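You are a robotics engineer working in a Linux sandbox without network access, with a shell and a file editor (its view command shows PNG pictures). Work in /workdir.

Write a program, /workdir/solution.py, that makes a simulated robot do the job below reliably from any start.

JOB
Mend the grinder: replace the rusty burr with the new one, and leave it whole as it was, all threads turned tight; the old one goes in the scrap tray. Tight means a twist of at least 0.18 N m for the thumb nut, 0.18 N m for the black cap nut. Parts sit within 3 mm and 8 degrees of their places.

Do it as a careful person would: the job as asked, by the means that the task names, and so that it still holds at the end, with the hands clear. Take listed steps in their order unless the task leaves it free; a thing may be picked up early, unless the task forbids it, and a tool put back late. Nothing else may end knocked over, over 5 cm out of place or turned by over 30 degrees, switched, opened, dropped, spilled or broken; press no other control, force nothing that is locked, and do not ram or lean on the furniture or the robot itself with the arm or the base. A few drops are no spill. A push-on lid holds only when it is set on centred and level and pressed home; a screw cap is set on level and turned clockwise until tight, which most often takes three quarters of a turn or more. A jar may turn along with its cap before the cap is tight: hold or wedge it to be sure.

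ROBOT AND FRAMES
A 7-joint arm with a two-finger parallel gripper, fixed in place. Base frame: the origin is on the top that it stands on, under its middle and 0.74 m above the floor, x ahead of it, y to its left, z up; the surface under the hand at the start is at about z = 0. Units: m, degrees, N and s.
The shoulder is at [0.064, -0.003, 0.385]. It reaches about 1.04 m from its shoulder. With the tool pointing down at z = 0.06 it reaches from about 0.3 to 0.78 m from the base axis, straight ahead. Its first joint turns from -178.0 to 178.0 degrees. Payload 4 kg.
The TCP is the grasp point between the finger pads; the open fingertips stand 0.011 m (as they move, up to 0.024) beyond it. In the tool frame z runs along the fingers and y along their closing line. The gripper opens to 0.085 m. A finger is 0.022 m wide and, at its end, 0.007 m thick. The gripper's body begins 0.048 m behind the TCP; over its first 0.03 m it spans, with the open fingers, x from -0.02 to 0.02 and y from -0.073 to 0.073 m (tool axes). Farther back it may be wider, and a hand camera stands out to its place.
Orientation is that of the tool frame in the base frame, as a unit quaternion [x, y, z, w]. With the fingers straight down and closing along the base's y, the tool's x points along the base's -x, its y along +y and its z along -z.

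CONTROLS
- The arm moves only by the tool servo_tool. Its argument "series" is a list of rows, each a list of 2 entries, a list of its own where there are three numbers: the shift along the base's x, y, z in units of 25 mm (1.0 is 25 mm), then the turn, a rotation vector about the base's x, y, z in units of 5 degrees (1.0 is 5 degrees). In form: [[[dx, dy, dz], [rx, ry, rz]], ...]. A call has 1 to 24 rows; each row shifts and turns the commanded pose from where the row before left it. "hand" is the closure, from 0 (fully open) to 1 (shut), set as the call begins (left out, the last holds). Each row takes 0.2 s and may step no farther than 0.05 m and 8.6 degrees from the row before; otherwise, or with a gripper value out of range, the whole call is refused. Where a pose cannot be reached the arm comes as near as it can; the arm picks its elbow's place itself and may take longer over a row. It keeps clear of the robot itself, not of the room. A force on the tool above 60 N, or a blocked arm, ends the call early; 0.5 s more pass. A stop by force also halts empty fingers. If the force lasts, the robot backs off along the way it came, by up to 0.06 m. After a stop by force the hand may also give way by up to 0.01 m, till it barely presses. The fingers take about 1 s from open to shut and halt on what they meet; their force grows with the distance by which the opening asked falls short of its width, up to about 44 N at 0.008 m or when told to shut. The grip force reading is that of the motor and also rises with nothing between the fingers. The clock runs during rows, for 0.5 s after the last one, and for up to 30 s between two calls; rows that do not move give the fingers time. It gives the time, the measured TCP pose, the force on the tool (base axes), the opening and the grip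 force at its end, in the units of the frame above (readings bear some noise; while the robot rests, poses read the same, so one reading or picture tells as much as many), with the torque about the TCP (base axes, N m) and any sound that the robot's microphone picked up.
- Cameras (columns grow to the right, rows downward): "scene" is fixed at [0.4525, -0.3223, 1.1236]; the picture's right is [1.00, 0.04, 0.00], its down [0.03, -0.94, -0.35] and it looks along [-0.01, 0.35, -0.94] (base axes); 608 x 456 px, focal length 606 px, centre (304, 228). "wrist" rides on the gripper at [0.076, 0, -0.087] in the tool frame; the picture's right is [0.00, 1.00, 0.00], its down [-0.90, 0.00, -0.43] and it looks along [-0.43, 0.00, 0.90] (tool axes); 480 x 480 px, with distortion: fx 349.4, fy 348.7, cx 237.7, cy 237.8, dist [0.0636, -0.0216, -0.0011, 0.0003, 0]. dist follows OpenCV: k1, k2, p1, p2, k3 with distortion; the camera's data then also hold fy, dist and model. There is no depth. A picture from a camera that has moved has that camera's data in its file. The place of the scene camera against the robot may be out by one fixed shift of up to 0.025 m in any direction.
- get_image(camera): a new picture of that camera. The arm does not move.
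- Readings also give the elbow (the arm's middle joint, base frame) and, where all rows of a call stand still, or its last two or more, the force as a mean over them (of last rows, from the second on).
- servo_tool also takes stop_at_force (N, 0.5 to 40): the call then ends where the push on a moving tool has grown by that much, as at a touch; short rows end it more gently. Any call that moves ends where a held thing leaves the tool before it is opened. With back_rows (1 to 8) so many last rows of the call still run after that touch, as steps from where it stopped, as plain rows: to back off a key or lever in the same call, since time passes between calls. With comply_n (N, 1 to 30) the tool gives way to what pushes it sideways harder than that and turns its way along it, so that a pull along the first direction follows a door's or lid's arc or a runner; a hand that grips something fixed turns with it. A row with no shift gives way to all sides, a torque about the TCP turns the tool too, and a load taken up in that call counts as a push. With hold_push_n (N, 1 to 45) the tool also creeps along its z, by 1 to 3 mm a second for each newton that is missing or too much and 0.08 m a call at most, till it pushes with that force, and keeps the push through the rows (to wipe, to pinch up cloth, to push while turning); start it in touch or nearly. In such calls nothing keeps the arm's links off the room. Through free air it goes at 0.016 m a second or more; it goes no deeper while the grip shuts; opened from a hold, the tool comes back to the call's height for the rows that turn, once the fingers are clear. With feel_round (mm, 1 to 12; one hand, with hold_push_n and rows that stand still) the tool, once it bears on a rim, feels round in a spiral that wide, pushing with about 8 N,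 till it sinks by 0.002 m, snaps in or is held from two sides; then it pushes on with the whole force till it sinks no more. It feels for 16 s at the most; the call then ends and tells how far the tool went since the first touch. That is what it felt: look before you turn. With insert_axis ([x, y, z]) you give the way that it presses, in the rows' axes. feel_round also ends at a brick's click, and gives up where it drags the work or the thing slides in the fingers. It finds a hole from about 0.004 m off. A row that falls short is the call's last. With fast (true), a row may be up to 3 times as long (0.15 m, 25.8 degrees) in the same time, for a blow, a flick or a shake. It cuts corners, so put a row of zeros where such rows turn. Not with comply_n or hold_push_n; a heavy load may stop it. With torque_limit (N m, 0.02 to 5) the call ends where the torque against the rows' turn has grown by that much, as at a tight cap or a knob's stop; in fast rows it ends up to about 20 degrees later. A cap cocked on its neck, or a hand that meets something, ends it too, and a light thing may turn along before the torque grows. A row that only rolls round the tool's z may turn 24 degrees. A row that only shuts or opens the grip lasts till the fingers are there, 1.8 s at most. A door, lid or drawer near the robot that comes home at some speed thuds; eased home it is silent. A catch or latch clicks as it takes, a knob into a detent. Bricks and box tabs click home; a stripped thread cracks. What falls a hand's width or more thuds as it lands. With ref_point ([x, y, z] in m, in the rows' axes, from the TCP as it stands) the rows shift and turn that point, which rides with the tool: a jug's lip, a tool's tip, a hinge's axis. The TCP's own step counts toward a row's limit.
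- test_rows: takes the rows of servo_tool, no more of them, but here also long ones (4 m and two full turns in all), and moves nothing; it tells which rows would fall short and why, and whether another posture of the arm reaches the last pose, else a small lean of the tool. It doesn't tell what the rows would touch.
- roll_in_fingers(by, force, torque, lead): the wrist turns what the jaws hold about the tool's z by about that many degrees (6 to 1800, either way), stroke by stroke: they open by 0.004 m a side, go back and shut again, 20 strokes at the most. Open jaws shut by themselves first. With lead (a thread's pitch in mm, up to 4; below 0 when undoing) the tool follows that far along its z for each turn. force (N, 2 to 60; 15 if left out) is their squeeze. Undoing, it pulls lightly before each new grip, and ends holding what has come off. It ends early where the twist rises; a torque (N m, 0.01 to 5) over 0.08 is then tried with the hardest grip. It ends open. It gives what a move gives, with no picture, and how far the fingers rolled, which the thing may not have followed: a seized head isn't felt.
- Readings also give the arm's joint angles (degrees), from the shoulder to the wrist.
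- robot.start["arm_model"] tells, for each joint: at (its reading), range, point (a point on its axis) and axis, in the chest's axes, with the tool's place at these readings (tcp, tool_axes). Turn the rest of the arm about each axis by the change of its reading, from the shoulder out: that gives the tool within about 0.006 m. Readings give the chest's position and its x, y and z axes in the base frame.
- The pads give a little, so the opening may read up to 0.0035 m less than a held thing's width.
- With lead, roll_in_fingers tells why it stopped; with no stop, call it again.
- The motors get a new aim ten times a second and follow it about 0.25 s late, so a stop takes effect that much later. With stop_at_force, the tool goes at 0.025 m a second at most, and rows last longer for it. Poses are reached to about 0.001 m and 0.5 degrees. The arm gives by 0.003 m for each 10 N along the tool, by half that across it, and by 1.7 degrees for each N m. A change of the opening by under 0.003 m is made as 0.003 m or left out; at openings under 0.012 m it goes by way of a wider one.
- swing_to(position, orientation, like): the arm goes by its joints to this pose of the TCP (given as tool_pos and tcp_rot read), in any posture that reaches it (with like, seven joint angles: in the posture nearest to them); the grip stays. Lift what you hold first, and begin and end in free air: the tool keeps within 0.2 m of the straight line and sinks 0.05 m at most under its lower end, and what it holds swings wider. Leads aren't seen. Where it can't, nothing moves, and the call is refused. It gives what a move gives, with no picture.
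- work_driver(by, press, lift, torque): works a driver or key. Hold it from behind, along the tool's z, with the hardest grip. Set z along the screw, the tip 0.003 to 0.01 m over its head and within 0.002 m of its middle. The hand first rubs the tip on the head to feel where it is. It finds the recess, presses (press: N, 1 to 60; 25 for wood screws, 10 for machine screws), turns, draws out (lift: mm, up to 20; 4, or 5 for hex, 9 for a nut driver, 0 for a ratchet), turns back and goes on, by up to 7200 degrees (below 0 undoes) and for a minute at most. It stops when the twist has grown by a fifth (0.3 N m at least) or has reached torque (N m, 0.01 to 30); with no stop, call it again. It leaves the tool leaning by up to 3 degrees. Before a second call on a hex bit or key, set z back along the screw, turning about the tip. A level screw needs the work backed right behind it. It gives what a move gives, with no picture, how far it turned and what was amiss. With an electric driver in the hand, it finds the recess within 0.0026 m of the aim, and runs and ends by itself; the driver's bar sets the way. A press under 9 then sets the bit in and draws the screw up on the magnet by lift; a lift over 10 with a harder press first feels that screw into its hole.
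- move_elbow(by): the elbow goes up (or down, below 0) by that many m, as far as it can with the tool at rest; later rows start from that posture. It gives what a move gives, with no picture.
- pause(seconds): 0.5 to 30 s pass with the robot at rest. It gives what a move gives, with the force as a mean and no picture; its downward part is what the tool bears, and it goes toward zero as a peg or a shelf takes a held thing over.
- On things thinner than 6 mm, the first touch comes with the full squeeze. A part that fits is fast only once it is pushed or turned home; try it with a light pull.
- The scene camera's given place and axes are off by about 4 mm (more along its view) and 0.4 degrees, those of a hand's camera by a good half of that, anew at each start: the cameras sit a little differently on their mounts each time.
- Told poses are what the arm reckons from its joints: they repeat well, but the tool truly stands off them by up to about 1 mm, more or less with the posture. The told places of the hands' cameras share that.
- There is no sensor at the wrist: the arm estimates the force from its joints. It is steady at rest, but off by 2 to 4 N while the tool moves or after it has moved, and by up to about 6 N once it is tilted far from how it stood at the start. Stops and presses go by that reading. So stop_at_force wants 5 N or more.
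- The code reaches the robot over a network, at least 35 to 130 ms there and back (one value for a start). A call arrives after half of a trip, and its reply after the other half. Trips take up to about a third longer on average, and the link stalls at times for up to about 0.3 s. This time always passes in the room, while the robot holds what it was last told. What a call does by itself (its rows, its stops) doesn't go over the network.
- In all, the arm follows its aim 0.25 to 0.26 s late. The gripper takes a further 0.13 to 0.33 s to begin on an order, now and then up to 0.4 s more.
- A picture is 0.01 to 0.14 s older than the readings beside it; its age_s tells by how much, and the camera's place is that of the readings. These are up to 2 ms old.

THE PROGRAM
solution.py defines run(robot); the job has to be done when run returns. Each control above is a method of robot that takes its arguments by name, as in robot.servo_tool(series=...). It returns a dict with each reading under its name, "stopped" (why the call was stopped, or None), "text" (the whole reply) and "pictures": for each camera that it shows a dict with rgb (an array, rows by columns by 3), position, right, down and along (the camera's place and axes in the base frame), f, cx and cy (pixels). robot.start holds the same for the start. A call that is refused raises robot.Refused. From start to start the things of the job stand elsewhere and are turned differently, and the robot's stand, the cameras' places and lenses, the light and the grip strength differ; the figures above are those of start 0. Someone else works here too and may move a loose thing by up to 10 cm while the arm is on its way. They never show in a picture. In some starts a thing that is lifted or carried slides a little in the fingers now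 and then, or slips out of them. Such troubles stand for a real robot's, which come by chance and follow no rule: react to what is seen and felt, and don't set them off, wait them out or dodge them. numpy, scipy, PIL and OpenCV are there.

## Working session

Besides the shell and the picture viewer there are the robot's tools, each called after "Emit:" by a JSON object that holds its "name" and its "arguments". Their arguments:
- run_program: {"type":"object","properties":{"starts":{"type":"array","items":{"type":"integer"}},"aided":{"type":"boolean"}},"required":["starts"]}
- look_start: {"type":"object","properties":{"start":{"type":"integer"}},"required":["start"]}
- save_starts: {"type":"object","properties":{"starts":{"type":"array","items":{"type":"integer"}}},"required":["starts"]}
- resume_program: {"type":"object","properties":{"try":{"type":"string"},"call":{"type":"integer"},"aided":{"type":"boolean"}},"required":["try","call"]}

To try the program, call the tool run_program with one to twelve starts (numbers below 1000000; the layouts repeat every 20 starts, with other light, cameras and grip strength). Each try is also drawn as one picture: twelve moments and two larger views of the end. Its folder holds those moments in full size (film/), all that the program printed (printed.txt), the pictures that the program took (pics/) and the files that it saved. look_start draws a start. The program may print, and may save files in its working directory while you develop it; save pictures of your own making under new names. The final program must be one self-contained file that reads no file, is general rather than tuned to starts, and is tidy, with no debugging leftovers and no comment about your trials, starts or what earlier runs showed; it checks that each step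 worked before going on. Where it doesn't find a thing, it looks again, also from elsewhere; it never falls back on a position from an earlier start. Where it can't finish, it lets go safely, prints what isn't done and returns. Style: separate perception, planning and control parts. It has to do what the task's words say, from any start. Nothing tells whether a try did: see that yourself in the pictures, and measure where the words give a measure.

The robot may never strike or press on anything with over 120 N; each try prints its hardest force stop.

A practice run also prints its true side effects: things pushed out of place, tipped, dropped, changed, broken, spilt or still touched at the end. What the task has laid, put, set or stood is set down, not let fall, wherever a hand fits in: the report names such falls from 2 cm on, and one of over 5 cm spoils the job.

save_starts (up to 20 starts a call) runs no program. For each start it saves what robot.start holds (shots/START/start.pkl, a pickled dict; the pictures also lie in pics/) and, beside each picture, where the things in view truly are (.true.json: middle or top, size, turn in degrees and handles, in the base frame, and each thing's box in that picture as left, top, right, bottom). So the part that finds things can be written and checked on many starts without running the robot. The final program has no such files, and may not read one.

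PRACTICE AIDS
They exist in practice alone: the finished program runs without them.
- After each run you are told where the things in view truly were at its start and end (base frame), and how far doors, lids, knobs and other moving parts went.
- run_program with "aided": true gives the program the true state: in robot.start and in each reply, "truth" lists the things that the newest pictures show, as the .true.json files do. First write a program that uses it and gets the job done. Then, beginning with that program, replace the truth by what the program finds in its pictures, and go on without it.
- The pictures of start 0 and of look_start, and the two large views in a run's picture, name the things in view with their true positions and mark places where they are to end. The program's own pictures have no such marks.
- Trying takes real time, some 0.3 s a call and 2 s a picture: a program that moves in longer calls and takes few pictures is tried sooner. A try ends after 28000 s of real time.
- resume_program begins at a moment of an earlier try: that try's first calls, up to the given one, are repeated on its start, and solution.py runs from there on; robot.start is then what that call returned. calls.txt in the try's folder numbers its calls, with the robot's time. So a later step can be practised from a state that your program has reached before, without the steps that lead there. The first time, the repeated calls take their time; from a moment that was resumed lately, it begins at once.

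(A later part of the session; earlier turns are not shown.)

```bash
cd /workdir; ls; ls src dev runs | head -100; wc -l src/*; cat dev/mk.sh; cat dev/drop.py
```

```text
data
dev
pics
runs
shots
solution.py
src
start0
v
dev:
around.sh
base.py
drop.py
e1.py
e10.py
e2.py
e3.py
e4.py
e5.py
e6.py
e7.py
e8.py
e9.py
last.sh
lib.py
lib0.py
mk.sh
mont.py
recm.py
rl.py
rp.py
short.py
stats.py
strokes.py
t1.py
t10.py
t11.py
t12.py
t2.py
t3.py
t4.py
t5.py
t6.py
t7.py
t8.py
t9.py
t9b.py
wrap.py

runs:
002_start0
003_start0
004_start0
005_start0
006_start0
007_start0
008_start0
008_start1
008_start13
008_start14
008_start3
008_start5
008_start8
008_start9
009_start13
009_start14
009_start5
009_start8
009_start9
010_start0
010_start1
011_start20
011_start22
011_start26
011_start27
011_start28
011_start29
011_start31
011_start32
011_start33
011_start35
011_start36
011_start38
012_start0
012_start9
013_start0
013_start1
013_start10
013_start15
013_start2
013_start3
013_start4
013_start5
013_start6
013_start7
013_start8
013_start9

src:
a_geometry.py
b_things.py
c_perception.py
d_planning.py
e_control.py
  160 src/a_geometry.py
  156 src/b_things.py
  404 src/c_perception.py
  222 src/d_planning.py
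  641 src/e_control.py
 1583 total
#!/bin/bash
# mk.sh dev [extra] | final
cd /workdir
if [ "$1" = final ]; then cat src/*.py > solution.py; else cat src/*.py dev/wrap.py $2 > solution.py; fi
python -c "import solution" && wc -l solution.py


# ---- fault injection: let go of the load at a random row ----
_CHANCE, _SKIP = 0.5, ()
_plain_install = _install
def _install():
    _plain_install()
    st = dict(rows=None, done=set(), rng=None, phase='')
    pick, follow = Workshop.pick, Arm.follow
    def my_pick(self, thing):
        if st['rng'] is None: st['rng'] = np.random.default_rng(int(self.robot.start['pictures']['scene']['rgb'].sum()))
        fresh = self.load is not thing
        pick(self, thing)
        key = (thing.name, self.new_burr.pose is not None and self.seated(self.new_burr))
        if fresh:
            st['rows'] = None
            if key not in st['done'] and thing.name not in _SKIP and st['rng'].random() < _CHANCE:
                st['rows'] = st['rng'].uniform(0.02, 0.26)
            st['done'].add(key)
    def my_follow(self, poses, gap=None, **options):
        if self.loaded and st['rows'] is not None and gap is None and 'hold_push_n' not in options:
            way = np.cumsum([np.linalg.norm((b - a)[:3, 3]) for a, b in zip([self.aim] + poses, poses)])
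            if way[-1] > st['rows']:
                k = int(np.searchsorted(way, st['rows'])); st['rows'] = None
                if not follow(self, poses[:k + 1], **options): return False
                _log('INJECTED DROP')
                follow(self, [self.aim], gap=self.gap + 0.014); follow(self, [self.aim], gap=0)
                if self.gap < 0.006: raise Trouble('it slipped out of the fingers')
                self.loaded = True
                return follow(self, poses[k + 1:], **options) if poses[k + 1:] else True
            st['rows'] -= way[-1]
        if 'torque_limit' in options or gap is not None and self.loaded: st['rows'] = None
        return follow(self, poses, gap, **options)
    Workshop.pick, Arm.follow = my_pick, my_follow
```

```bash
cd /workdir; cat src/e_control.py
```

```text
# ======================================================================================
# Control
# ======================================================================================

MOST_TRIES, MOST_STROKES = 8, 20
PULL = 0.003        # a nut that follows a pull this long is not on its thread
TIGHT = 0.3         # N m
SEAT_PLAY = 0.007   # a part that catches on its post stands higher over its seat than this


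class Trouble(Exception):
    """A step went wrong and may be tried again."""


class Stuck(Exception):
    """The job cannot be finished."""


class Arm:
    """Motions of the hand. `aim` is the commanded pose, in the frame that the hand's camera reports."""

    def __init__(self, robot):
        self.robot, self.reading = robot, robot.start
        self.offset = np.zeros(3)
        self.aim = self.measured()
        self.loaded = False

    @property
    def gap(self):
        return self.reading['finger_gap']

    @property
    def height(self):
        return self.measured()[2, 3]

    def measured(self):
        rotation = Rotation.from_quat(self.reading['tcp_rot']).as_rotvec(degrees=True)
        return shift(*(self.reading['tool_pos'] + self.offset)) @ turn(*rotation)

    def settle_on(self, tool):
        """Take over the pose that came with a picture; it is steadier than the readings."""
        self.offset += 0.3 * (tool[:3, 3] - self.measured()[:3, 3])
        self.aim = tool

    def _rows(self, poses):
        return [[((end - start)[:3, 3] / 0.025).round(5).tolist(), (turn_between(start, end) / 5).round(5).tolist()]
                for start, end in zip([self.aim] + poses, poses)]

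    def follow(self, poses, gap=None, **options):
        """Go through the poses, one a row. False if something stopped the arm early."""
        if gap is not None:
            options['hand'] = float(np.clip(1 - gap / FULL_GAP, 0, 1))
            self.loaded = self.loaded and gap == 0
        for first in range(0, len(poses), 24):
            batch = poses[first:first + 24]
            self.reading = self.robot.servo_tool(series=self._rows(batch), **options)
            stopped = bool(self.reading['stopped']) or 'out of reach' in self.reading['text']
            self.aim = self.measured() if stopped or 'hold_push_n' in options else batch[-1]
            if self.loaded and (self.gap < 0.006 or 'left the tool' in str(self.reading['stopped'])):
                self.loaded = False
                raise Trouble('it slipped out of the fingers')
            if stopped:
                return False
        return True

    def move(self, goal, step=0.02, force=None):
        """Go straight to a pose; with `force`, only as far as a touch. False if it stopped early."""
        start = self.aim
        way, turning = (goal - start)[:3, 3], turn_between(start, goal)
        count = math.ceil(max(np.linalg.norm(way) / step, np.linalg.norm(turning) / 6, 1))

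        def along(share):
            return placed_at(turn(*share * turning) @ start, start[:3, 3] + share * way)

        poses = [along(share) for share in np.linspace(0, 1, count + 1)[1:]]
        if self.follow(poses + [goal], **({'stop_at_force': force} if force else {})):
            return True
        if "row's line" in str(self.reading['stopped']):
            self.aim = along((self.aim - start)[:3, 3] @ way / max(way @ way, 1e-9))
        return False

    def rise(self, by, **options):
        return self.move(shift(z=by) @ self.aim, **options)

    def grip(self):
        self.follow([self.aim], gap=0)

    def open(self, gap):
        self.follow([self.aim], gap=gap)

    @staticmethod
    def rolling(start, angle):
        """Poses that roll the hand about its own axis, anticlockwise as seen from above."""
        return [start @ turn(z=-part) for part in np.linspace(0, angle, math.ceil(abs(angle) / 23) + 1)[1:]]

    def reaches(self, poses):
        picked = poses[:-1:len(poses) // 12 + 1] + poses[-1:]
        return 'fall short' not in self.robot.test_rows(series=self._rows(picked))['text']

    def swing_to(self, tool):
        """Go there in the plain posture, with the elbow up."""
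        like = [bearing_of(tool[:3, 3]), 20, 0, 90, 0, 70, wrist_angle(tool)]
        try:
            self.reading = self.robot.swing_to(position=tool[:3, 3].tolist(), like=like,
                                               orientation=Rotation.from_matrix(tool[:3, :3]).as_quat().tolist())
        except self.robot.Refused:
            return False
        self.aim = self.measured()
        return True


class Workshop:
    """What is known of the place, and the moves and looks that keep it up to date."""

    def __init__(self, robot):
        self.robot, self.arm = robot, Arm(robot)
        self.parts = grinder_parts()
        self.new_burr, self.tray = Thing('new burr', NEW_BURR, shift(z=BOARD_TOP)), Thing('scrap tray', TRAY)
        self.grinder = None
        self.table = Table()
        self.wrist_tint = self.scene_tint = None
        self.wrist_error, self.scene_error = np.eye(4), np.eye(4)
        self.load = self.held = self.grasp = None       # the thing in the hand, its pose there and how it was taken

    def bodies(self, without=None):
        return [(GRINDER, self.grinder)] + [(thing.kind.shape, thing.pose)
                                            for thing in self.parts + [self.new_burr, self.tray]
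                                            if thing is not without and thing.pose is not None]

    def terrain(self, without=None):
        return Terrain(self.table, self.bodies(without))

    def finder(self, thing):
        return Finder(thing.kind, self.grinder, self.bodies(thing))

    def look(self):
        view = View(self.robot.get_image(camera='wrist')['pictures']['wrist'], self.wrist_tint, self.arm.gap)
        self.arm.settle_on(view.tool)
        view.move_camera(view.pose @ self.wrist_error)
        return view

    def overlook(self):
        view = View(self.robot.get_image(camera='scene')['pictures']['scene'], self.scene_tint)
        view.move_camera(self.scene_error @ view.pose)
        self.table.add_view(view)
        return view

    def look_from(self, point, height, wrist):
        self.travel(viewpoint(point, height, wrist), descend=False)
        view = self.look()
        if self.load:
            view.add_to_hand(self.load.kind.shape, self.held)
        self.table.add_view(view)
        return view

    def route_to(self, goal, gap, terrain):
        points = np.vstack([hand_points(self.arm.gap), hand_points(gap or self.arm.gap)])
        if self.load:
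            points = np.vstack([points, apply(self.held, self.load.kind.shape.bulk)])
        return route(terrain, self.arm.aim, goal, points, clearance=0.015 if self.load else 0.025, floor=0.04)

    def first_reached(self, tools, what):
        """The first of these poses that the arm can get to."""
        terrain = self.terrain()
        for number, tool in enumerate(itertools.islice(tools, 30)):
            if self.arm.reaches(self.route_to(tool, None, terrain) + [tool]):
                return number, tool
        raise Trouble(f'no way to {what}')

    def travel(self, goal, gap=None, descend=True):
        """Go to a pose over everything that is in the way; without `descend`, stay clear above it."""
        arm = self.arm
        poses = self.route_to(goal, gap, self.terrain())
        if poses[0][2, 3] > arm.aim[2, 3] + 0.001 and not arm.move(poses[0], force=20 if self.load else None):
            raise Trouble('the hand was held back as it rose')
        if not arm.follow(poses + poses[-1:], gap):
            raise Trouble('the arm stopped on its way')
        if descend and poses[-1][2, 3] > goal[2, 3] + 0.001 and not arm.move(goal, force=10):
            raise Trouble('the hand met something on its way down')

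    # Finding things

    def survey(self):
        """Measure the grinder and the errors of both cameras, map the table and find the loose things."""
        scenes, rough = self._spot_grinder()
        views = [self.look()]
        ring = apply(rough, circle(0.17, 0.0, sides=100))
        views[0].balance_on(ring[views[0].lookup(~views[0].hand_mask, ring)])
        self.wrist_tint = views[0].tint
        close = spot_grinder(views[0])
        rough = rough if close is None else close
        for wrist in (-120, 0, 120):
            self.arm.move(viewpoint(rough[:3, 3], 0.24, (wrist + wrist_angle(self.arm.aim)) / 2), step=0.04)
            self.arm.move(viewpoint(rough[:3, 3], 0.24, wrist), step=0.04)
            views.append(self.look())
        match, self.wrist_error = measure_grinder(views, rough, self.parts)
        if match.score < 0.35:
            raise Trouble('the pictures do not show a whole grinder')
        self.grinder = match.pose
        for part in self.parts:
            part.pose = self.grinder @ part.seat
        self.table.add_body(GRINDER, self.grinder)
        for view in views:
            view.move_camera(view.pose @ self.wrist_error)
            self.table.add_view(view)
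        for scene in scenes:
            scene.balance_on(ring)
            self.scene_tint, seen = scene.tint, spot_grinder(scene)
            if seen is not None:
                self.scene_error = shift(*(self.grinder - seen)[:3, 3])
        for scene in scenes:
            scene.move_camera(self.scene_error @ scene.pose)
            self.table.add_view(scene)
        views = [self.overlook()] + scenes
        for thing in (self.tray, self.new_burr):
            self.find(thing, views)

    def _spot_grinder(self):
        """Find the grinder roughly, with the arm moved about if need be, and go high above it."""
        arm, scenes = self.arm, []
        for bearing in (None, 0, 45, -45, 90, -90):
            arm.move(placed_at(arm.aim, [*arm.aim[:2, 3], 0.42]), step=0.04)
            if bearing is not None:
                arm.swing_to(viewpoint(apply(shift(*ARM_AXIS) @ turn(z=bearing), [0.5, 0, 0]), 0.42, 0))
            scenes.append(View(self.robot.get_image(camera='scene')['pictures']['scene']))
            rough = spot_grinder(scenes[-1])
            if rough is None:
                rough = spot_grinder(self.look())
            if rough is not None and any(arm.swing_to(viewpoint(rough[:3, 3], z, 0)) for z in (0.42, 0.38, 0.34)):
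                arm.move(viewpoint(rough[:3, 3], 0.32, 0), step=0.04)
                return scenes, rough
        raise Stuck('the grinder was not found')

    def find(self, thing, views=()):
        """Search for a thing: in these pictures, round the hand, then all over the table."""
        thing.pose, tried = None, []
        for views in itertools.chain([views], self._search_views()):
            finder = self.finder(thing)
            candidates = sorted((match for view in views for match in finder.candidates(view)),
                                key=lambda match: -match.score)
            fresh = 0
            for match in candidates:
                place = apply(match.pose, thing.kind.shape.centre)
                if match.score < 0.12 or fresh == 2 or radius_of(place) > MAP_REACH:
                    continue
                if all(np.linalg.norm(place - other) > 0.02 for other in tried):
                    tried.append(place)
                    fresh += 1
                    if self._inspect(thing, match.pose):
                        return
        raise Stuck(f'the {thing.name} was not found')

    def _search_views(self):
        start = self.arm.aim[:3, 3].copy()
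        yield [self.look_from(start, 0.25, float(np.clip(wrist_angle(self.arm.aim), -120, 120)))]
        yield [self.look_from(start, 0.3, wrist) for wrist in (-120, 0, 120)] + [self.overlook()]
        places = self.table.points[::30, ::30][self.table.top()[::30, ::30]]
        for place in sorted(places[radius_of(places) < 0.8], key=lambda place: np.linalg.norm(place - start)):
            yield [self.look_from(place, 0.3, 0)]

    def _inspect(self, thing, guess):
        """Look closely from two sides, and note the thing's pose if it is there."""
        shape = thing.kind.shape
        place = apply(guess, shape.centre)
        height = apply(guess, shape.corners)[:, 2].max() + 0.06 + 0.6 * np.ptp(shape.corners, axis=0).max()
        side = math.copysign(55, wrist_angle(self.arm.aim))
        views = [self.look_from(place, height, wrist) for wrist in (side, -side)]
        match = self.finder(thing).identify(views, guess)
        if match.score >= thing.kind.sure:
            self.note(thing, match.pose)
        return thing.pose is not None

    def confirm(self, thing, view):
        """Check in one close picture that a thing is about where it should be, and note just where."""
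        finder = self.finder(thing)
        if self.on_post(thing):
            match = finder.follow([view], thing.pose, ON_POST, placed_at(view.tool, thing.pose[:3, 3]))
        else:
            match = finder.track([view], thing.pose)
        thing.pose = None
        if match.score < thing.kind.sure:
            raise Trouble('it is not where it was expected')
        self.note(thing, match.pose)

    def note(self, thing, pose):
        """Record a pose, less the small tilts and heights that only come from the fit."""
        thing.pose = pose = thing.kind.plainest(pose)
        if tilt_of(pose) < 4:
            pose = levelled(pose, thing.kind.shape.centre)
        if self.on_post(thing):
            seat = self.grinder @ thing.seat
            if self.seated(thing) and (tilt_of(pose) < 4 or thing.kind is not CRANK):
                pose = placed_at(levelled(pose, [0, 0, 0]), seat[:3, 3])
            pose = placed_at(pose, [*seat[:2, 3], pose[2, 3]])
        elif abs(apply(pose, thing.kind.shape.corners)[:, 2].min()) < 0.003:
            pose = resting(thing.kind.shape, pose, 0.0)
            self.table.add_body(thing.kind.shape, pose)
        thing.pose = pose

    def _from_seat(self, thing):
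        return inverse(self.grinder @ thing.seat) @ thing.pose

    def on_post(self, thing):
        if thing.seat is None or thing.pose is None:
            return False
        off = self._from_seat(thing)
        return np.linalg.norm(off[:2, 3]) < 0.005 and tilt_of(off) < 25 and off[2, 3] > -0.006

    def seated(self, thing):
        """Whether it sits in its place. The crank droops on the spindle till the cap nut clamps it."""
        if not self.on_post(thing):
            return False
        off, droops = self._from_seat(thing), thing.kind is CRANK
        turned = abs(wrap(yaw_of(off), thing.kind.symmetry)) if thing.kind.symmetry else 0
        return off[2, 3] < (0.004 if thing.threaded else SEAT_PLAY) and tilt_of(off) < (18 if droops else 8) and turned < 9

    def on_grinder(self, thing):
        points = apply(inverse(self.grinder) @ thing.pose, thing.kind.shape.bulk)
        return bool(((np.abs(points[:, :2]) < BOARD_HALF).all(axis=1) & (points[:, 2] > BOARD_TOP - 0.005)).any())

    def in_tray(self, thing):
        centre = apply(inverse(self.tray.pose) @ thing.pose, thing.kind.shape.centre)
        return bool((np.abs(centre) < [0.055, 0.04, 0.032]).all())

    # Taking and setting down

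    def pick(self, thing):
        """Take the thing from wherever it is; one that is on its thread is unscrewed."""
        if self.load is thing:
            return
        arm = self.arm
        if thing.pose is None:
            self.find(thing)
        grasp = self._choose_grasp(thing)
        self.travel(grasp.tool @ shift(z=-0.05), grasp.gap)
        self.confirm(thing, self.look())
        grasp = self._choose_grasp(thing)
        approach = grasp.tool @ shift(z=-0.04)
        if np.linalg.norm(turn_between(arm.aim, approach)) > 20 or abs(grasp.gap - arm.gap) > 0.004:
            self.travel(approach, grasp.gap)
        planned = thing.pose
        try:
            if not (arm.move(approach) and arm.move(grasp.tool, force=8)):
                raise Trouble('the fingers met something before they were round it')
            view = self.look()
            self.confirm(thing, view)
            if np.linalg.norm((thing.pose - planned)[:2, 3]) > 0.004:
                raise Trouble('it has moved')
            arm.grip()
            if arm.gap < 0.008:
                raise Trouble('the fingers closed on nothing')
        except Trouble:
            thing.pose = None
            arm.open(grasp.gap)
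            arm.move(approach, force=15)
            raise
        held = inverse(view.tool) @ thing.pose
        self.held, thing.tight = shift(y=-apply(held, grasp.handle)[1]) @ held, False
        if thing.threaded and self.on_post(thing):
            self._unscrew(thing, grasp.gap)
        self.load, self.grasp, thing.pose, arm.loaded = thing, grasp, None, True

    def _choose_grasp(self, thing):
        options = grasps(thing, self.grinder, self.terrain(thing), heading_of(self.arm.aim))
        return options[self.first_reached((grasp.tool for grasp in options), 'take it')[0]]

    def check_hold(self):
        """Look at the thing in the fingers and note its pose there. Returns how far it has slid."""
        view, shape = self.look(), self.load.kind.shape
        pads = view.tool @ shift(z=0.015)
        match = self.finder(self.load).follow([view], view.tool @ self.held, IN_FINGERS, pads)
        if match.score < self.load.kind.sure:
            return math.inf
        before, self.held = self.held, inverse(view.tool) @ match.pose
        return np.linalg.norm(apply(self.held, shape.corners) - apply(before, shape.corners), axis=1).mean()

    def park(self):
        """Set what is held down on a free place of the table, upright if the grasp allows."""
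        places = parking_places(self.terrain(), self.overlook(), self.load.kind.shape, self.held, self.grasp,
                                self.arm.aim[:3, 3])
        self.set_down(self.first_reached(places, 'a free place')[1], 0.0)

    def set_down(self, tool, level):
        arm, thing = self.arm, self.load
        self.travel(shift(z=0.04) @ tool, descend=False)
        self.check_hold()
        pose = tool @ self.held
        if tilt_of(pose) < 30 and not level:
            pose = levelled(pose, thing.kind.shape.centre)
        tool = resting(thing.kind.shape, pose, level) @ inverse(self.held)
        arm.move(placed_at(tool, [*tool[:2, 3], arm.aim[2, 3]]))
        if arm.move(shift(z=0.008) @ tool, force=8) and arm.rise(-0.022, step=0.001, force=6):
            raise Trouble('it touched nothing when it was lowered')
        self.let_go(resting(thing.kind.shape, arm.aim @ self.held, level))

    def let_go(self, pose):
        """Open the fingers, draw back and see that the thing stays in that pose."""
        arm, thing = self.arm, self.load
        self.load, thing.pose = None, pose
        arm.open(self.grasp.gap)
        arm.move(arm.aim @ shift(z=-0.05), step=0.01)
        self.confirm(thing, self.look())

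    # Threads and posts

    def _unscrew(self, nut, gap):
        """Turn anticlockwise, stroke by stroke, till the nut follows a light pull."""
        arm, upright = self.arm, self.arm.aim
        rise = STROKE / 360 * THREAD_PITCH
        for stroke in range(MOST_STROKES):
            start = shift(z=stroke * rise) @ upright @ turn(z=wrist_angle(upright) + STROKE / 2)
            self._wind_to(start, gap)
            low = arm.height
            poses = [start] + arm.rolling(start, STROKE)
            if not arm.follow(poses + [shift(z=rise + PULL) @ poses[-1]] * 3, gap=0) or arm.gap < 0.008:
                break
            if arm.height - low > rise + PULL / 2:
                if arm.rise(0.008, step=0.002, force=8):
                    return
        nut.pose = None
        arm.open(gap)
        arm.rise(0.04)
        raise Trouble('it does not come off its thread')

    def _wind_to(self, start, gap):
        """With open fingers, go to the pose at which the next stroke starts."""
        arm = self.arm
        level = start @ turn(z=wrist_angle(start) - wrist_angle(arm.aim))
        arm.follow([arm.aim, level] + arm.rolling(level, wrist_angle(start) - wrist_angle(level)), gap)

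    def line_up(self, part):
        """Hold the part just above its post. Returns the hand's pose with the part in its seat."""
        arm = self.arm
        post = STUD_TOP if part.kind is THUMB_NUT else SPINDLE_TOP
        above = shift(z=post + 0.005 - part.seat[2, 3])
        _, hover = self.first_reached((above @ tool for tool in seated_poses(part, self.grinder, self.held)), 'its seat')
        self.travel(hover, descend=False)
        slid = self.check_hold()
        crooked = tilt_of(tool_pose([0, 0, 0], 0) @ self.held)
        if slid > 0.003 or crooked > 8:
            self.park()
            raise Trouble('it has slid in the fingers')
        foot = apply(above @ self.grinder @ part.seat, [0, 0, 0])
        for _ in range(3):
            tool = min(seated_poses(part, self.grinder, self.held),
                       key=lambda tool: abs(wrap(heading_of(tool) - heading_of(arm.aim))))
            if crooked < 4 or part.threaded:
                tool = tool_pose([0, 0, 0], heading_of(tool))
            hover = shift(*(foot - apply(tool @ self.held, [0, 0, 0]))) @ tool
            if np.linalg.norm((hover - arm.aim)[:3, 3] * [1, 1, 0.2]) < 0.0005:
                break
            arm.move(hover, step=0.005, force=8)
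            self.look()
        return inverse(above) @ placed_at(arm.aim, [*arm.aim[:2, 3], hover[2, 3]])

    def slide_on(self, part, seated):
        """Lower the part down its post; where it catches, feel for the way on."""
        arm, above = self.arm, self.arm.aim
        for attempt in range(5):
            arm.move(placed_at(arm.aim, [*arm.aim[:2, 3], seated[2, 3] - SEAT_PLAY]), step=0.002, force=6)
            if arm.height < seated[2, 3] + SEAT_PLAY:
                return
            if attempt % 2 and part.kind.symmetry:
                poses = [arm.aim @ turn(z=angle) for angle in (0, 2, 4, 6, 4, 2, 0, -2, -4, -6, -4, -2, 0)]
                arm.follow(poses, hold_push_n=6)
            else:
                arm.follow([arm.aim] * 2, hold_push_n=8, feel_round=3)
        arm.move(placed_at(arm.aim, [*arm.aim[:2, 3], above[2, 3]]), force=20)
        raise Trouble('it does not go down to its seat')

    def screw_on(self, nut, seated):
        """Start the nut on its thread and turn it clockwise till it is tight.

        The torque reading is noisy, so the nut has to refuse three strokes in a row.
        """
        arm, gap = self.arm, self.grasp.gap
        self._start_thread(seated)
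        upright = placed_at(tool_pose([0, 0, 0], heading_of(arm.aim)),
                            [*apply(self.grinder, nut.seat[:3, 3])[:2], arm.aim[2, 3]])
        start = upright @ turn(z=wrist_angle(upright) - STROKE / 2)
        self.load, nut.pose = None, self.grinder @ nut.seat
        refusals = 0
        for _ in range(MOST_STROKES):
            self._wind_to(start, gap)
            stopped = not arm.follow([start] + arm.rolling(start, -STROKE), gap=0, torque_limit=TIGHT)
            if arm.gap < 0.008:
                nut.pose = None
                raise Trouble('it has fallen off its thread')
            turned = (wrist_angle(start) - wrist_angle(arm.aim) + 20) % 360 - 20
            refusals = refusals + 1 if stopped and turned < 45 else 0
            nut.tight = refusals == 3
            if nut.tight:
                break
            start = shift(z=-min(turned / 360 * THREAD_PITCH, max(0.0, start[2, 3] - seated[2, 3]))) @ start
        self.load = nut

    def _start_thread(self, seated):
        """Press the nut on its post and turn it, till it holds against a light pull."""
        arm, above = self.arm, self.arm.aim
        for attempt in range(5):
            arm.move(placed_at(arm.aim, [*arm.aim[:2, 3], seated[2, 3]]), step=0.001, force=6)
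            if attempt > 1:
                arm.follow([arm.aim] * 2, hold_push_n=8, feel_round=3)
            pressed = shift(z=-0.002) @ arm.aim
            arm.follow([pressed] + arm.rolling(pressed, STROKE / 2 - wrist_angle(pressed)))
            arm.follow(arm.rolling(arm.aim, -STROKE), torque_limit=TIGHT)
            low = placed_at(arm.aim, [*arm.aim[:2, 3], arm.height])
            arm.follow([shift(z=PULL) @ low] * 3)
            if arm.height - low[2, 3] < PULL / 2:
                arm.move(low)
                return
        arm.move(placed_at(arm.aim, [*arm.aim[:2, 3], above[2, 3]]), force=20)
        raise Trouble('it does not take the thread')

    def recover(self):
        """After trouble: if the load is gone, open the hand, draw back and let the thing come to rest."""
        if self.load and self.arm.gap > 0.006 and self.arm.loaded:
            return
        self.load = None
        self.arm.open(max(self.arm.gap, 0.045))
        self.robot.pause(seconds=2)


class Repair:
    """The job: take the grinder apart, change the burr and put it together again."""

    def __init__(self, robot):
        self.shop = shop = Workshop(robot)
        *outer, rusty = shop.parts
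        self.steps = ([('find the grinder, the tray and the new burr', shop.survey)]
                      + [(f'take off the {part.name}', partial(self.take_off, part)) for part in outer]
                      + [('put the rusty burr in the scrap tray', partial(self.scrap, rusty))]
                      + [(f'fit the {part.name}', partial(self.fit, part)) for part in [shop.new_burr] + outer[::-1]]
                      + [('set the crank straight', partial(self.straighten, outer[1]))]
                      + [('check the grinder and draw the hand clear', partial(self.check, outer))])

    def run(self):
        for number, (name, step) in enumerate(self.steps):
            try:
                self._persist(name, step)
            except (Stuck, self.shop.robot.Refused) as reason:
                print(f'Stopped: {reason}. Not done: ' + '; '.join(name for name, _ in self.steps[number:]) + '.')
                self._withdraw()
                return
        print('Done: the burr is changed, the threads are tight and the old burr is in the tray.')

    def _persist(self, name, step):
        for _ in range(MOST_TRIES):
            try:
                return step()
            except Trouble as trouble:
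                print(f'Trouble while trying to {name}: {trouble}.')
                self.shop.recover()
        raise Stuck(f'could not {name}')

    def _withdraw(self):
        shop, arm = self.shop, self.shop.arm
        with contextlib.suppress(Trouble, shop.robot.Refused):
            if shop.load:
                shop.park()
        with contextlib.suppress(Trouble, shop.robot.Refused):
            if arm.loaded:
                arm.rise(-arm.height, step=0.004, force=6)
            arm.open(max(arm.gap, 0.045))
            arm.rise(max(0.0, 0.33 - arm.height), force=20)

    def take_off(self, part):
        shop = self.shop
        if shop.load is not part and part.pose is None:
            shop.find(part)
        if shop.load is part or shop.on_grinder(part):
            shop.pick(part)
            shop.park()

    def scrap(self, burr):
        shop, tray = self.shop, self.shop.tray
        if shop.load is not burr and burr.pose is None:
            shop.find(burr)
        if shop.load is burr or not shop.in_tray(burr):
            shop.pick(burr)
            self._see_tray()
            places = tray_places(shop.terrain(), tray.pose, burr.kind.shape, shop.held, shop.grasp)
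            shop.set_down(shop.first_reached(places, 'the tray')[1], TRAY_FLOOR)
        self._see_tray()
        if not shop.in_tray(burr):
            raise Trouble('it is not in the tray')

    def _see_tray(self):
        shop, tray = self.shop, self.shop.tray
        if tray.pose is not None:
            view = shop.look_from(tray.pose[:3, 3], 0.16, 0)
            with contextlib.suppress(Trouble):
                return shop.confirm(tray, view)
        shop.find(tray)

    def fit(self, part):
        shop = self.shop
        if shop.load is not part and part.pose is None:
            shop.find(part)
        if shop.seated(part) and (part.tight or not part.threaded):
            return
        shop.pick(part)
        for _ in range(3):
            if not shop.grasp.square:
                shop.park()
                shop.pick(part)
        if not shop.grasp.square:
            raise Trouble('it could not be stood upright')
        seated = shop.line_up(part)
        (shop.screw_on if part.threaded else shop.slide_on)(part, seated)
        shop.let_go(shop.grinder @ part.seat)
        if not shop.seated(part):
            raise Trouble('it is not in its seat')

    def straighten(self, crank):
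        """The cap nut drags the crank to the end of its play. Closing the fingers on the knob centres it."""
        shop, arm = self.shop, self.shop.arm
        seat, gap = shop.grinder @ crank.seat, 0.046
        tools = sorted((seat @ tool_pose([0, CRANK.handle[1], 0.052], heading) for heading in (-90, 90)),
                       key=lambda tool: abs(wrist_angle(tool)))
        shop.travel(shop.first_reached(tools, 'the knob')[1], gap)
        arm.grip()
        arm.open(gap)
        arm.rise(0.04)

    def check(self, parts):
        shop = self.shop
        views = [shop.look_from(shop.grinder[:3, 3], 0.24, wrist) for wrist in (-120, 0, 120)]
        shop.travel(viewpoint(shop.grinder[:3, 3], 0.33, 0), gap=FULL_GAP)
        for part in parts:
            seat = shop.grinder @ part.seat
            match = shop.finder(part).refine(views, part.pose, ON_POST, seat)
            shop.note(part, match.pose)
            if match.score < part.kind.sure / 2 or not shop.seated(part) or (part.threaded and not part.tight):
                raise Stuck(f'the {part.name} is not tight in its seat')


def run(robot):
    Repair(robot).run()
```

```bash
cd /workdir; cat src/a_geometry.py src/b_things.py
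```

```text
"""Replace the rusty burr of a hand grinder.

The file has four parts: geometry (shapes of the things and of the hand), perception
(finding those shapes in pictures), planning (grasps, parking places and paths) and
control (arm motions and the steps of the job). Lengths are in m and angles in degrees;
a pose is a 4 x 4 matrix in the base frame.
"""
import contextlib
import itertools
import math
from dataclasses import dataclass
from functools import lru_cache, partial

import cv2
import numpy as np
from scipy import ndimage
from scipy.spatial import ConvexHull
from scipy.spatial.transform import Rotation


# ======================================================================================
# Geometry
# ======================================================================================

UP = np.array([0.0, 0.0, 1.0])


def unit(vector):
    return vector / np.maximum(np.linalg.norm(vector, axis=-1, keepdims=True), 1e-12)


def wrap(angle, period=360.0):
    return (angle + period / 2) % period - period / 2


def shift(x=0.0, y=0.0, z=0.0):
    pose = np.eye(4)
    pose[:3, 3] = x, y, z
    return pose


def turn(x=0.0, y=0.0, z=0.0):
    """Pose of a rotation vector."""
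    pose = np.eye(4)
    pose[:3, :3] = Rotation.from_rotvec([x, y, z], degrees=True).as_matrix()
    return pose


def inverse(pose):
    return np.linalg.inv(pose)


def apply(pose, points):
    return np.asarray(points, float) @ pose[:3, :3].T + pose[:3, 3]


def placed_at(pose, position):
    """The same orientation at another position."""
    pose = pose.copy()
    pose[:3, 3] = position
    return pose


def yaw_of(pose):
    return math.degrees(math.atan2(-pose[0, 1], pose[1, 1]))


def tilt_of(pose):
    return math.degrees(math.acos(np.clip(pose[2, 2], -1, 1)))


def turn_between(start, end):
    """Rotation vector, in base axes, that takes one orientation to another."""
    return Rotation.from_matrix(end[:3, :3] @ start[:3, :3].T).as_rotvec(degrees=True)


def circle(radius, z, x=0.0, y=0.0, sides=32):
    angles = np.arange(sides) * 2 * np.pi / sides
    return np.column_stack([x + radius * np.cos(angles), y + radius * np.sin(angles), np.full(sides, z)])


def rectangle(half_x, half_y, z, x=0.0, y=0.0):
    return np.array([[x + i * half_x, y + j * half_y, z] for i, j in ((1, 1), (-1, 1), (-1, -1), (1, -1))])


class Solid:
    """A convex body."""

    def __init__(self, *corners):
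        self.corners = np.vstack(corners)
        self.hull = ConvexHull(self.corners)
        self.planes = np.unique(self.hull.equations.round(7), axis=0)

    def edges(self):
        """Each edge as its two ends and the normals of the two faces that meet there."""
        normals = self.hull.equations[:, :3]
        for i, (face, neighbours) in enumerate(zip(self.hull.simplices, self.hull.neighbors)):
            for k, j in enumerate(neighbours):
                if j > i and normals[i] @ normals[j] < 0.9999:
                    yield (*self.corners[np.delete(face, k)], normals[i], normals[j])

    def contains(self, points, skin=0.0003):
        return (points @ self.planes[:, :3].T + self.planes[:, 3]).max(axis=1) < -skin

    def hides(self, points, eye, skin=0.0003):
        """Whether the body lies between each point and the eye."""
        outside = points @ self.planes[:, :3].T + self.planes[:, 3] + skin
        rate = (eye - points) @ self.planes[:, :3].T
        crossing = -outside / np.where(np.abs(rate) < 1e-12, 1e-12, rate)
        enter = np.where(rate < 0, crossing, 0.0).max(axis=1)
        leave = np.where(rate >= 0, crossing, 1.0).min(axis=1)
        return np.maximum(enter, 0.0) < leave


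def box(half_x, half_y, bottom, top, x=0.0, y=0.0):
    return Solid(rectangle(half_x, half_y, bottom, x, y), rectangle(half_x, half_y, top, x, y))


def lathe(*profile, x=0.0, y=0.0):
    """A round body from (radius, height) pairs."""
    return Solid(*(circle(radius, z, x, y) for radius, z in profile))


class Shape:
    """Convex solids and flat loops (holes, rims), with points sampled along all their edges.

    A loop runs anticlockwise when seen from the side on which it is visible.
    """

    def __init__(self, solids, loops=(), spacing=0.002):
        self.solids, self.loops = solids, loops
        self.corners = np.vstack([solid.corners for solid in solids])
        self.centre = (self.corners.min(axis=0) + self.corners.max(axis=0)) / 2
        edges = [(*edge, False) for solid in solids for edge in solid.edges()]
        for loop in loops:
            normal = unit(np.cross(loop[1] - loop[0], loop[2] - loop[1]))
            edges += [(a, b, normal, normal, True) for a, b in zip(loop, np.roll(loop, 1, axis=0))]
        samples = []
        for a, b, left, right, drawn in edges:
            length = np.linalg.norm(b - a)
            count = max(1, round(length / spacing))
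            for step in (np.arange(count) + 0.5) / count:
                samples.append([*(a + step * (b - a)), *(b - a) / count, *left, *right, drawn or left @ right < 0.5])
        samples = np.array(samples)
        samples = samples[~np.any([solid.contains(samples[:, :3]) for solid in solids], axis=0)]
        self.points, self.spans, self.left, self.right = np.split(samples[:, :12], 4, axis=1)
        self.sharp = samples[:, 12] > 0
        self.bulk = np.vstack([self.points[::2] * [share, share, 1] for share in (1, 0.66, 0.33, 0.05)])

    def hides(self, points, eye):
        return np.any([solid.hides(points, eye) for solid in self.solids], axis=0)

    def visible_edges(self, eye):
        """Sample points that an eye sees as outline or crease, with the stretch each stands for."""
        sight = unit(eye - self.points)
        left, right = (sight * self.left).sum(axis=1), (sight * self.right).sum(axis=1)
        shown = ((left > 0) != (right > 0)) | (self.sharp & (np.minimum(left, right) > 0.1))
        points, spans = self.points[shown], self.spans[shown]
        seen = ~self.hides(points, eye)
        return points[seen], spans[seen]


# The hand. Its camera stands out on the tool's +x side, which is called its heading.

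ARM_AXIS = np.array([0.06, 0.0])
FULL_GAP = 0.0852
CAMERA_MOUNT = shift(0.0758, 0.0, -0.0865) @ turn(y=-25.53) @ turn(z=90)


def tool_pose(position, heading, pitch=0.0):
    """Fingers down and the camera towards `heading`; a positive pitch lifts the camera."""
    return shift(*position) @ turn(z=heading) @ turn(y=-pitch) @ turn(x=180)


def heading_of(tool):
    return math.degrees(math.atan2(tool[0, 1], -tool[1, 1]))


def bearing_of(point):
    return math.degrees(math.atan2(point[1] - ARM_AXIS[1], point[0] - ARM_AXIS[0]))


def radius_of(point):
    return np.linalg.norm(np.asarray(point)[..., :2] - ARM_AXIS, axis=-1)


def wrist_angle(tool):
    """About where the last joint stands in this pose; it turns 175 degrees either way."""
    return wrap(heading_of(tool) - bearing_of(tool[:3, 3]))


@lru_cache(maxsize=None)
def finger_shape(gap_mm):
    half = gap_mm / 2000
    tip = 0.0245 - 0.0135 * (2 * half / FULL_GAP) ** 2.6
    solids = []
    for side in (1, -1):
        back = side * (half + 0.009)
        solids += [
            box(0.011, 0.0035, tip - 0.038, tip, y=side * (half + 0.0035)),
            Solid(rectangle(0.008, 0.003, tip - 0.010, y=back), rectangle(0.0135, 0.008, tip - 0.040, y=back)),
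            Solid(rectangle(0.015, 0.008, tip - 0.042, y=back), rectangle(0.0195, 0.008, -0.062, y=side * 0.016)),
            Solid(rectangle(0.0135, 0.008, tip - 0.045, y=side * (half + 0.02)),
                  rectangle(0.0135, 0.012, -0.05, y=side * (0.052 + 0.2 * half)))]
    return Shape(solids, spacing=0.005)


def fingers(gap):
    return finger_shape(max(0, round(gap * 1000)))


HAND_BODY = np.vstack([Shape([box(0.02, 0.05, -0.078, -0.048), box(0.035, 0.025, -0.125, -0.075, x=0.066)],
                             spacing=0.01).points]
                      + [circle(0.04 if z > -0.14 else 0.05, z, sides=20) for z in np.arange(-0.08, -0.36, -0.02)])


def hand_points(gap):
    return np.vstack([fingers(gap).points, HAND_BODY])


# The things. Each has its origin under its axis, at its foot; the grinder's x runs through its
# two studs and its crank points along +y.

STUD_X = 0.085
BOARD_HALF, BOARD_TOP = np.array([0.112, 0.062]), 0.07
STUD_TOP, SPINDLE_TOP = 0.087, 0.166
THREAD_PITCH = 0.001
TRAY_FLOOR = 0.004

GRINDER = Shape([box(0.119, 0.07, 0.0, 0.01), box(0.105, 0.055, 0.01, 0.063), box(*BOARD_HALF, 0.063, BOARD_TOP),
                 box(0.005, 0.009, 0.03, 0.04, y=-0.064),
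                 box(0.004, 0.004, BOARD_TOP, 0.156), lathe((0.003, 0.156), (0.003, SPINDLE_TOP))]
                + [lathe((0.003, BOARD_TOP), (0.003, STUD_TOP), x=x) for x in (-STUD_X, STUD_X)], spacing=0.003)


@dataclass(eq=False)
class Kind:
    """What a thing looks like, how it can lie and how it is held."""
    shape: Shape
    colour: str
    symmetry: float             # the turn about its axis after which it looks the same; 0 if round
    fill: float = 0.8           # the share of its outline that shows this colour
    sure: float = 0.33          # the score from which a fit is believed
    grip: float = 0.0           # height of the TCP over its foot when it is held upright
    width: float = 0.0          # between the fingers
    slack: float = 0.016        # how much wider than that the fingers open
    headings: tuple = tuple(range(0, 360, 15))      # of the hand against the thing, the best first
    handle: tuple = (0, 0, 0)   # where it is taken when it has fallen over
    rolls: tuple = (0,)         # turns about its y that give the ways it can lie

    def plainest(self, pose):
        """A plain ring is the same either way up, so it counts as upright."""
        if self.rolls == (0, 90) and tilt_of(pose) > 90:
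            return pose @ shift(*2 * self.shape.centre) @ turn(y=180)
        return pose


def through_hole(loop, height):
    return [loop + height * UP, loop[::-1]]


BURR_SHAPE = Shape([lathe((0.019, 0.0), (0.0215, 0.004), (0.011, 0.024)), lathe((0.012, 0.018), (0.012, 0.036))],
                   through_hole(rectangle(0.0044, 0.0044, 0.0), 0.036))
NEW_BURR, RUSTY_BURR = (Kind(BURR_SHAPE, colour, 90, fill, 0.28, grip=0.05, width=0.024, handle=(0, 0, 0.029), rolls=(0, 106, 180))
                        for colour, fill in (('steel', 0.35), ('rust', 0.7)))
HOPPER = Kind(Shape([box(0.1, 0.029, 0.0, 0.006), lathe((0.025, 0.006), (0.025, 0.024)),
                     lathe((0.025, 0.024), (0.042, 0.0515)), lathe((0.0133, 0.0515), (0.0133, 0.06))],
                    [circle(0.039, 0.0515), rectangle(0.039, 0.0075, 0.053), circle(0.006, 0.06, sides=16)]
                    + [circle(0.004, 0.006, x=x, sides=12) for x in (-STUD_X, STUD_X)], spacing=0.003),
              'red', 180, fill=0.6, grip=0.07, width=0.026, slack=0.008, headings=(0, 180))
THUMB_NUT = Kind(Shape([lathe((0.0075, 0.0), (0.0075, 0.008)), lathe((0.0133, 0.008), (0.0133, 0.022))],
                       through_hole(circle(0.0034, 0.0, sides=12), 0.022)),
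                 'yellow', 0, grip=0.034, width=0.026, slack=0.012, handle=(0, 0, 0.015), rolls=(0, 90, 180))
COLLAR = Kind(Shape([lathe((0.017, 0.0), (0.017, 0.014))], through_hole(circle(0.0076, 0.0, sides=16), 0.014)),
              'black', 0, grip=0.0265, width=0.034, handle=(0, 0, 0.007), rolls=(0, 90))
CRANK = Kind(Shape([box(0.012, 0.012, 0.0, 0.012), box(0.0075, 0.043, 0.0, 0.01, y=0.055),
                    lathe((0.0065, 0.01), (0.012, 0.0255), (0.012, 0.0405), (0.0058, 0.048), y=0.088)],
                   through_hole(rectangle(0.0045, 0.0045, 0.0), 0.012)),
             'steel', 360, fill=0.5, grip=0.026, width=0.024, headings=(-90, 90), handle=(0, 0.088, 0.033), rolls=(0, 84, -84))
CAP_NUT = Kind(Shape([lathe((0.013, 0.0), (0.013, 0.015), (0.0113, 0.0193), (0.0065, 0.0214), (0.001, 0.022))],
                     [circle(0.0034, 0.0, sides=12)[::-1]]),
               'black', 0, grip=0.028, width=0.026, slack=0.012, handle=(0, 0, 0.01), rolls=(0, 90, 180))
TRAY = Kind(Shape([box(0.065, 0.05, 0.0, TRAY_FLOOR)]
                  + [box(0.0015, 0.05, 0.0, 0.03, x=x) for x in (-0.0635, 0.0635)]
                  + [box(0.065, 0.0015, 0.0, 0.03, y=y) for y in (-0.0485, 0.0485)], spacing=0.004), 'blue', 180)

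# The colours that each body may be taken for.
LOOKS = {GRINDER: ('rust',), BURR_SHAPE: ('steel', 'rust'), HOPPER.shape: ('rust',), THUMB_NUT.shape: ('yellow', 'rust'),
         COLLAR.shape: ('black', 'steel'), CRANK.shape: ('steel',), CAP_NUT.shape: ('black', 'steel'),
         TRAY.shape: ()}


@dataclass(eq=False)
class Thing:
    name: str
    kind: Kind
    seat: np.ndarray = None     # its place in the grinder's frame
    threaded: bool = False
    pose: np.ndarray = None     # where it stands; None while it is held or not known
    tight: bool = False         # whether the hand has turned it tight


def grinder_parts():
    """The parts of the whole grinder, in the order in which they come off."""
    return [Thing('cap nut', CAP_NUT, shift(z=0.156), threaded=True),
            Thing('crank', CRANK, shift(z=0.144)),
            Thing('collar', COLLAR, shift(z=0.13)),
            Thing('left thumb nut', THUMB_NUT, shift(-STUD_X, 0.0, 0.076), threaded=True),
            Thing('right thumb nut', THUMB_NUT, shift(STUD_X, 0.0, 0.076), threaded=True),
            Thing('hopper', HOPPER, shift(z=BOARD_TOP)),
            Thing('rusty burr', RUSTY_BURR, shift(z=BOARD_TOP))]


def resting(shape, pose, level):
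    """The pose raised or lowered till the shape stands on this level."""
    return shift(z=level - apply(pose, shape.corners)[:, 2].min()) @ pose
```

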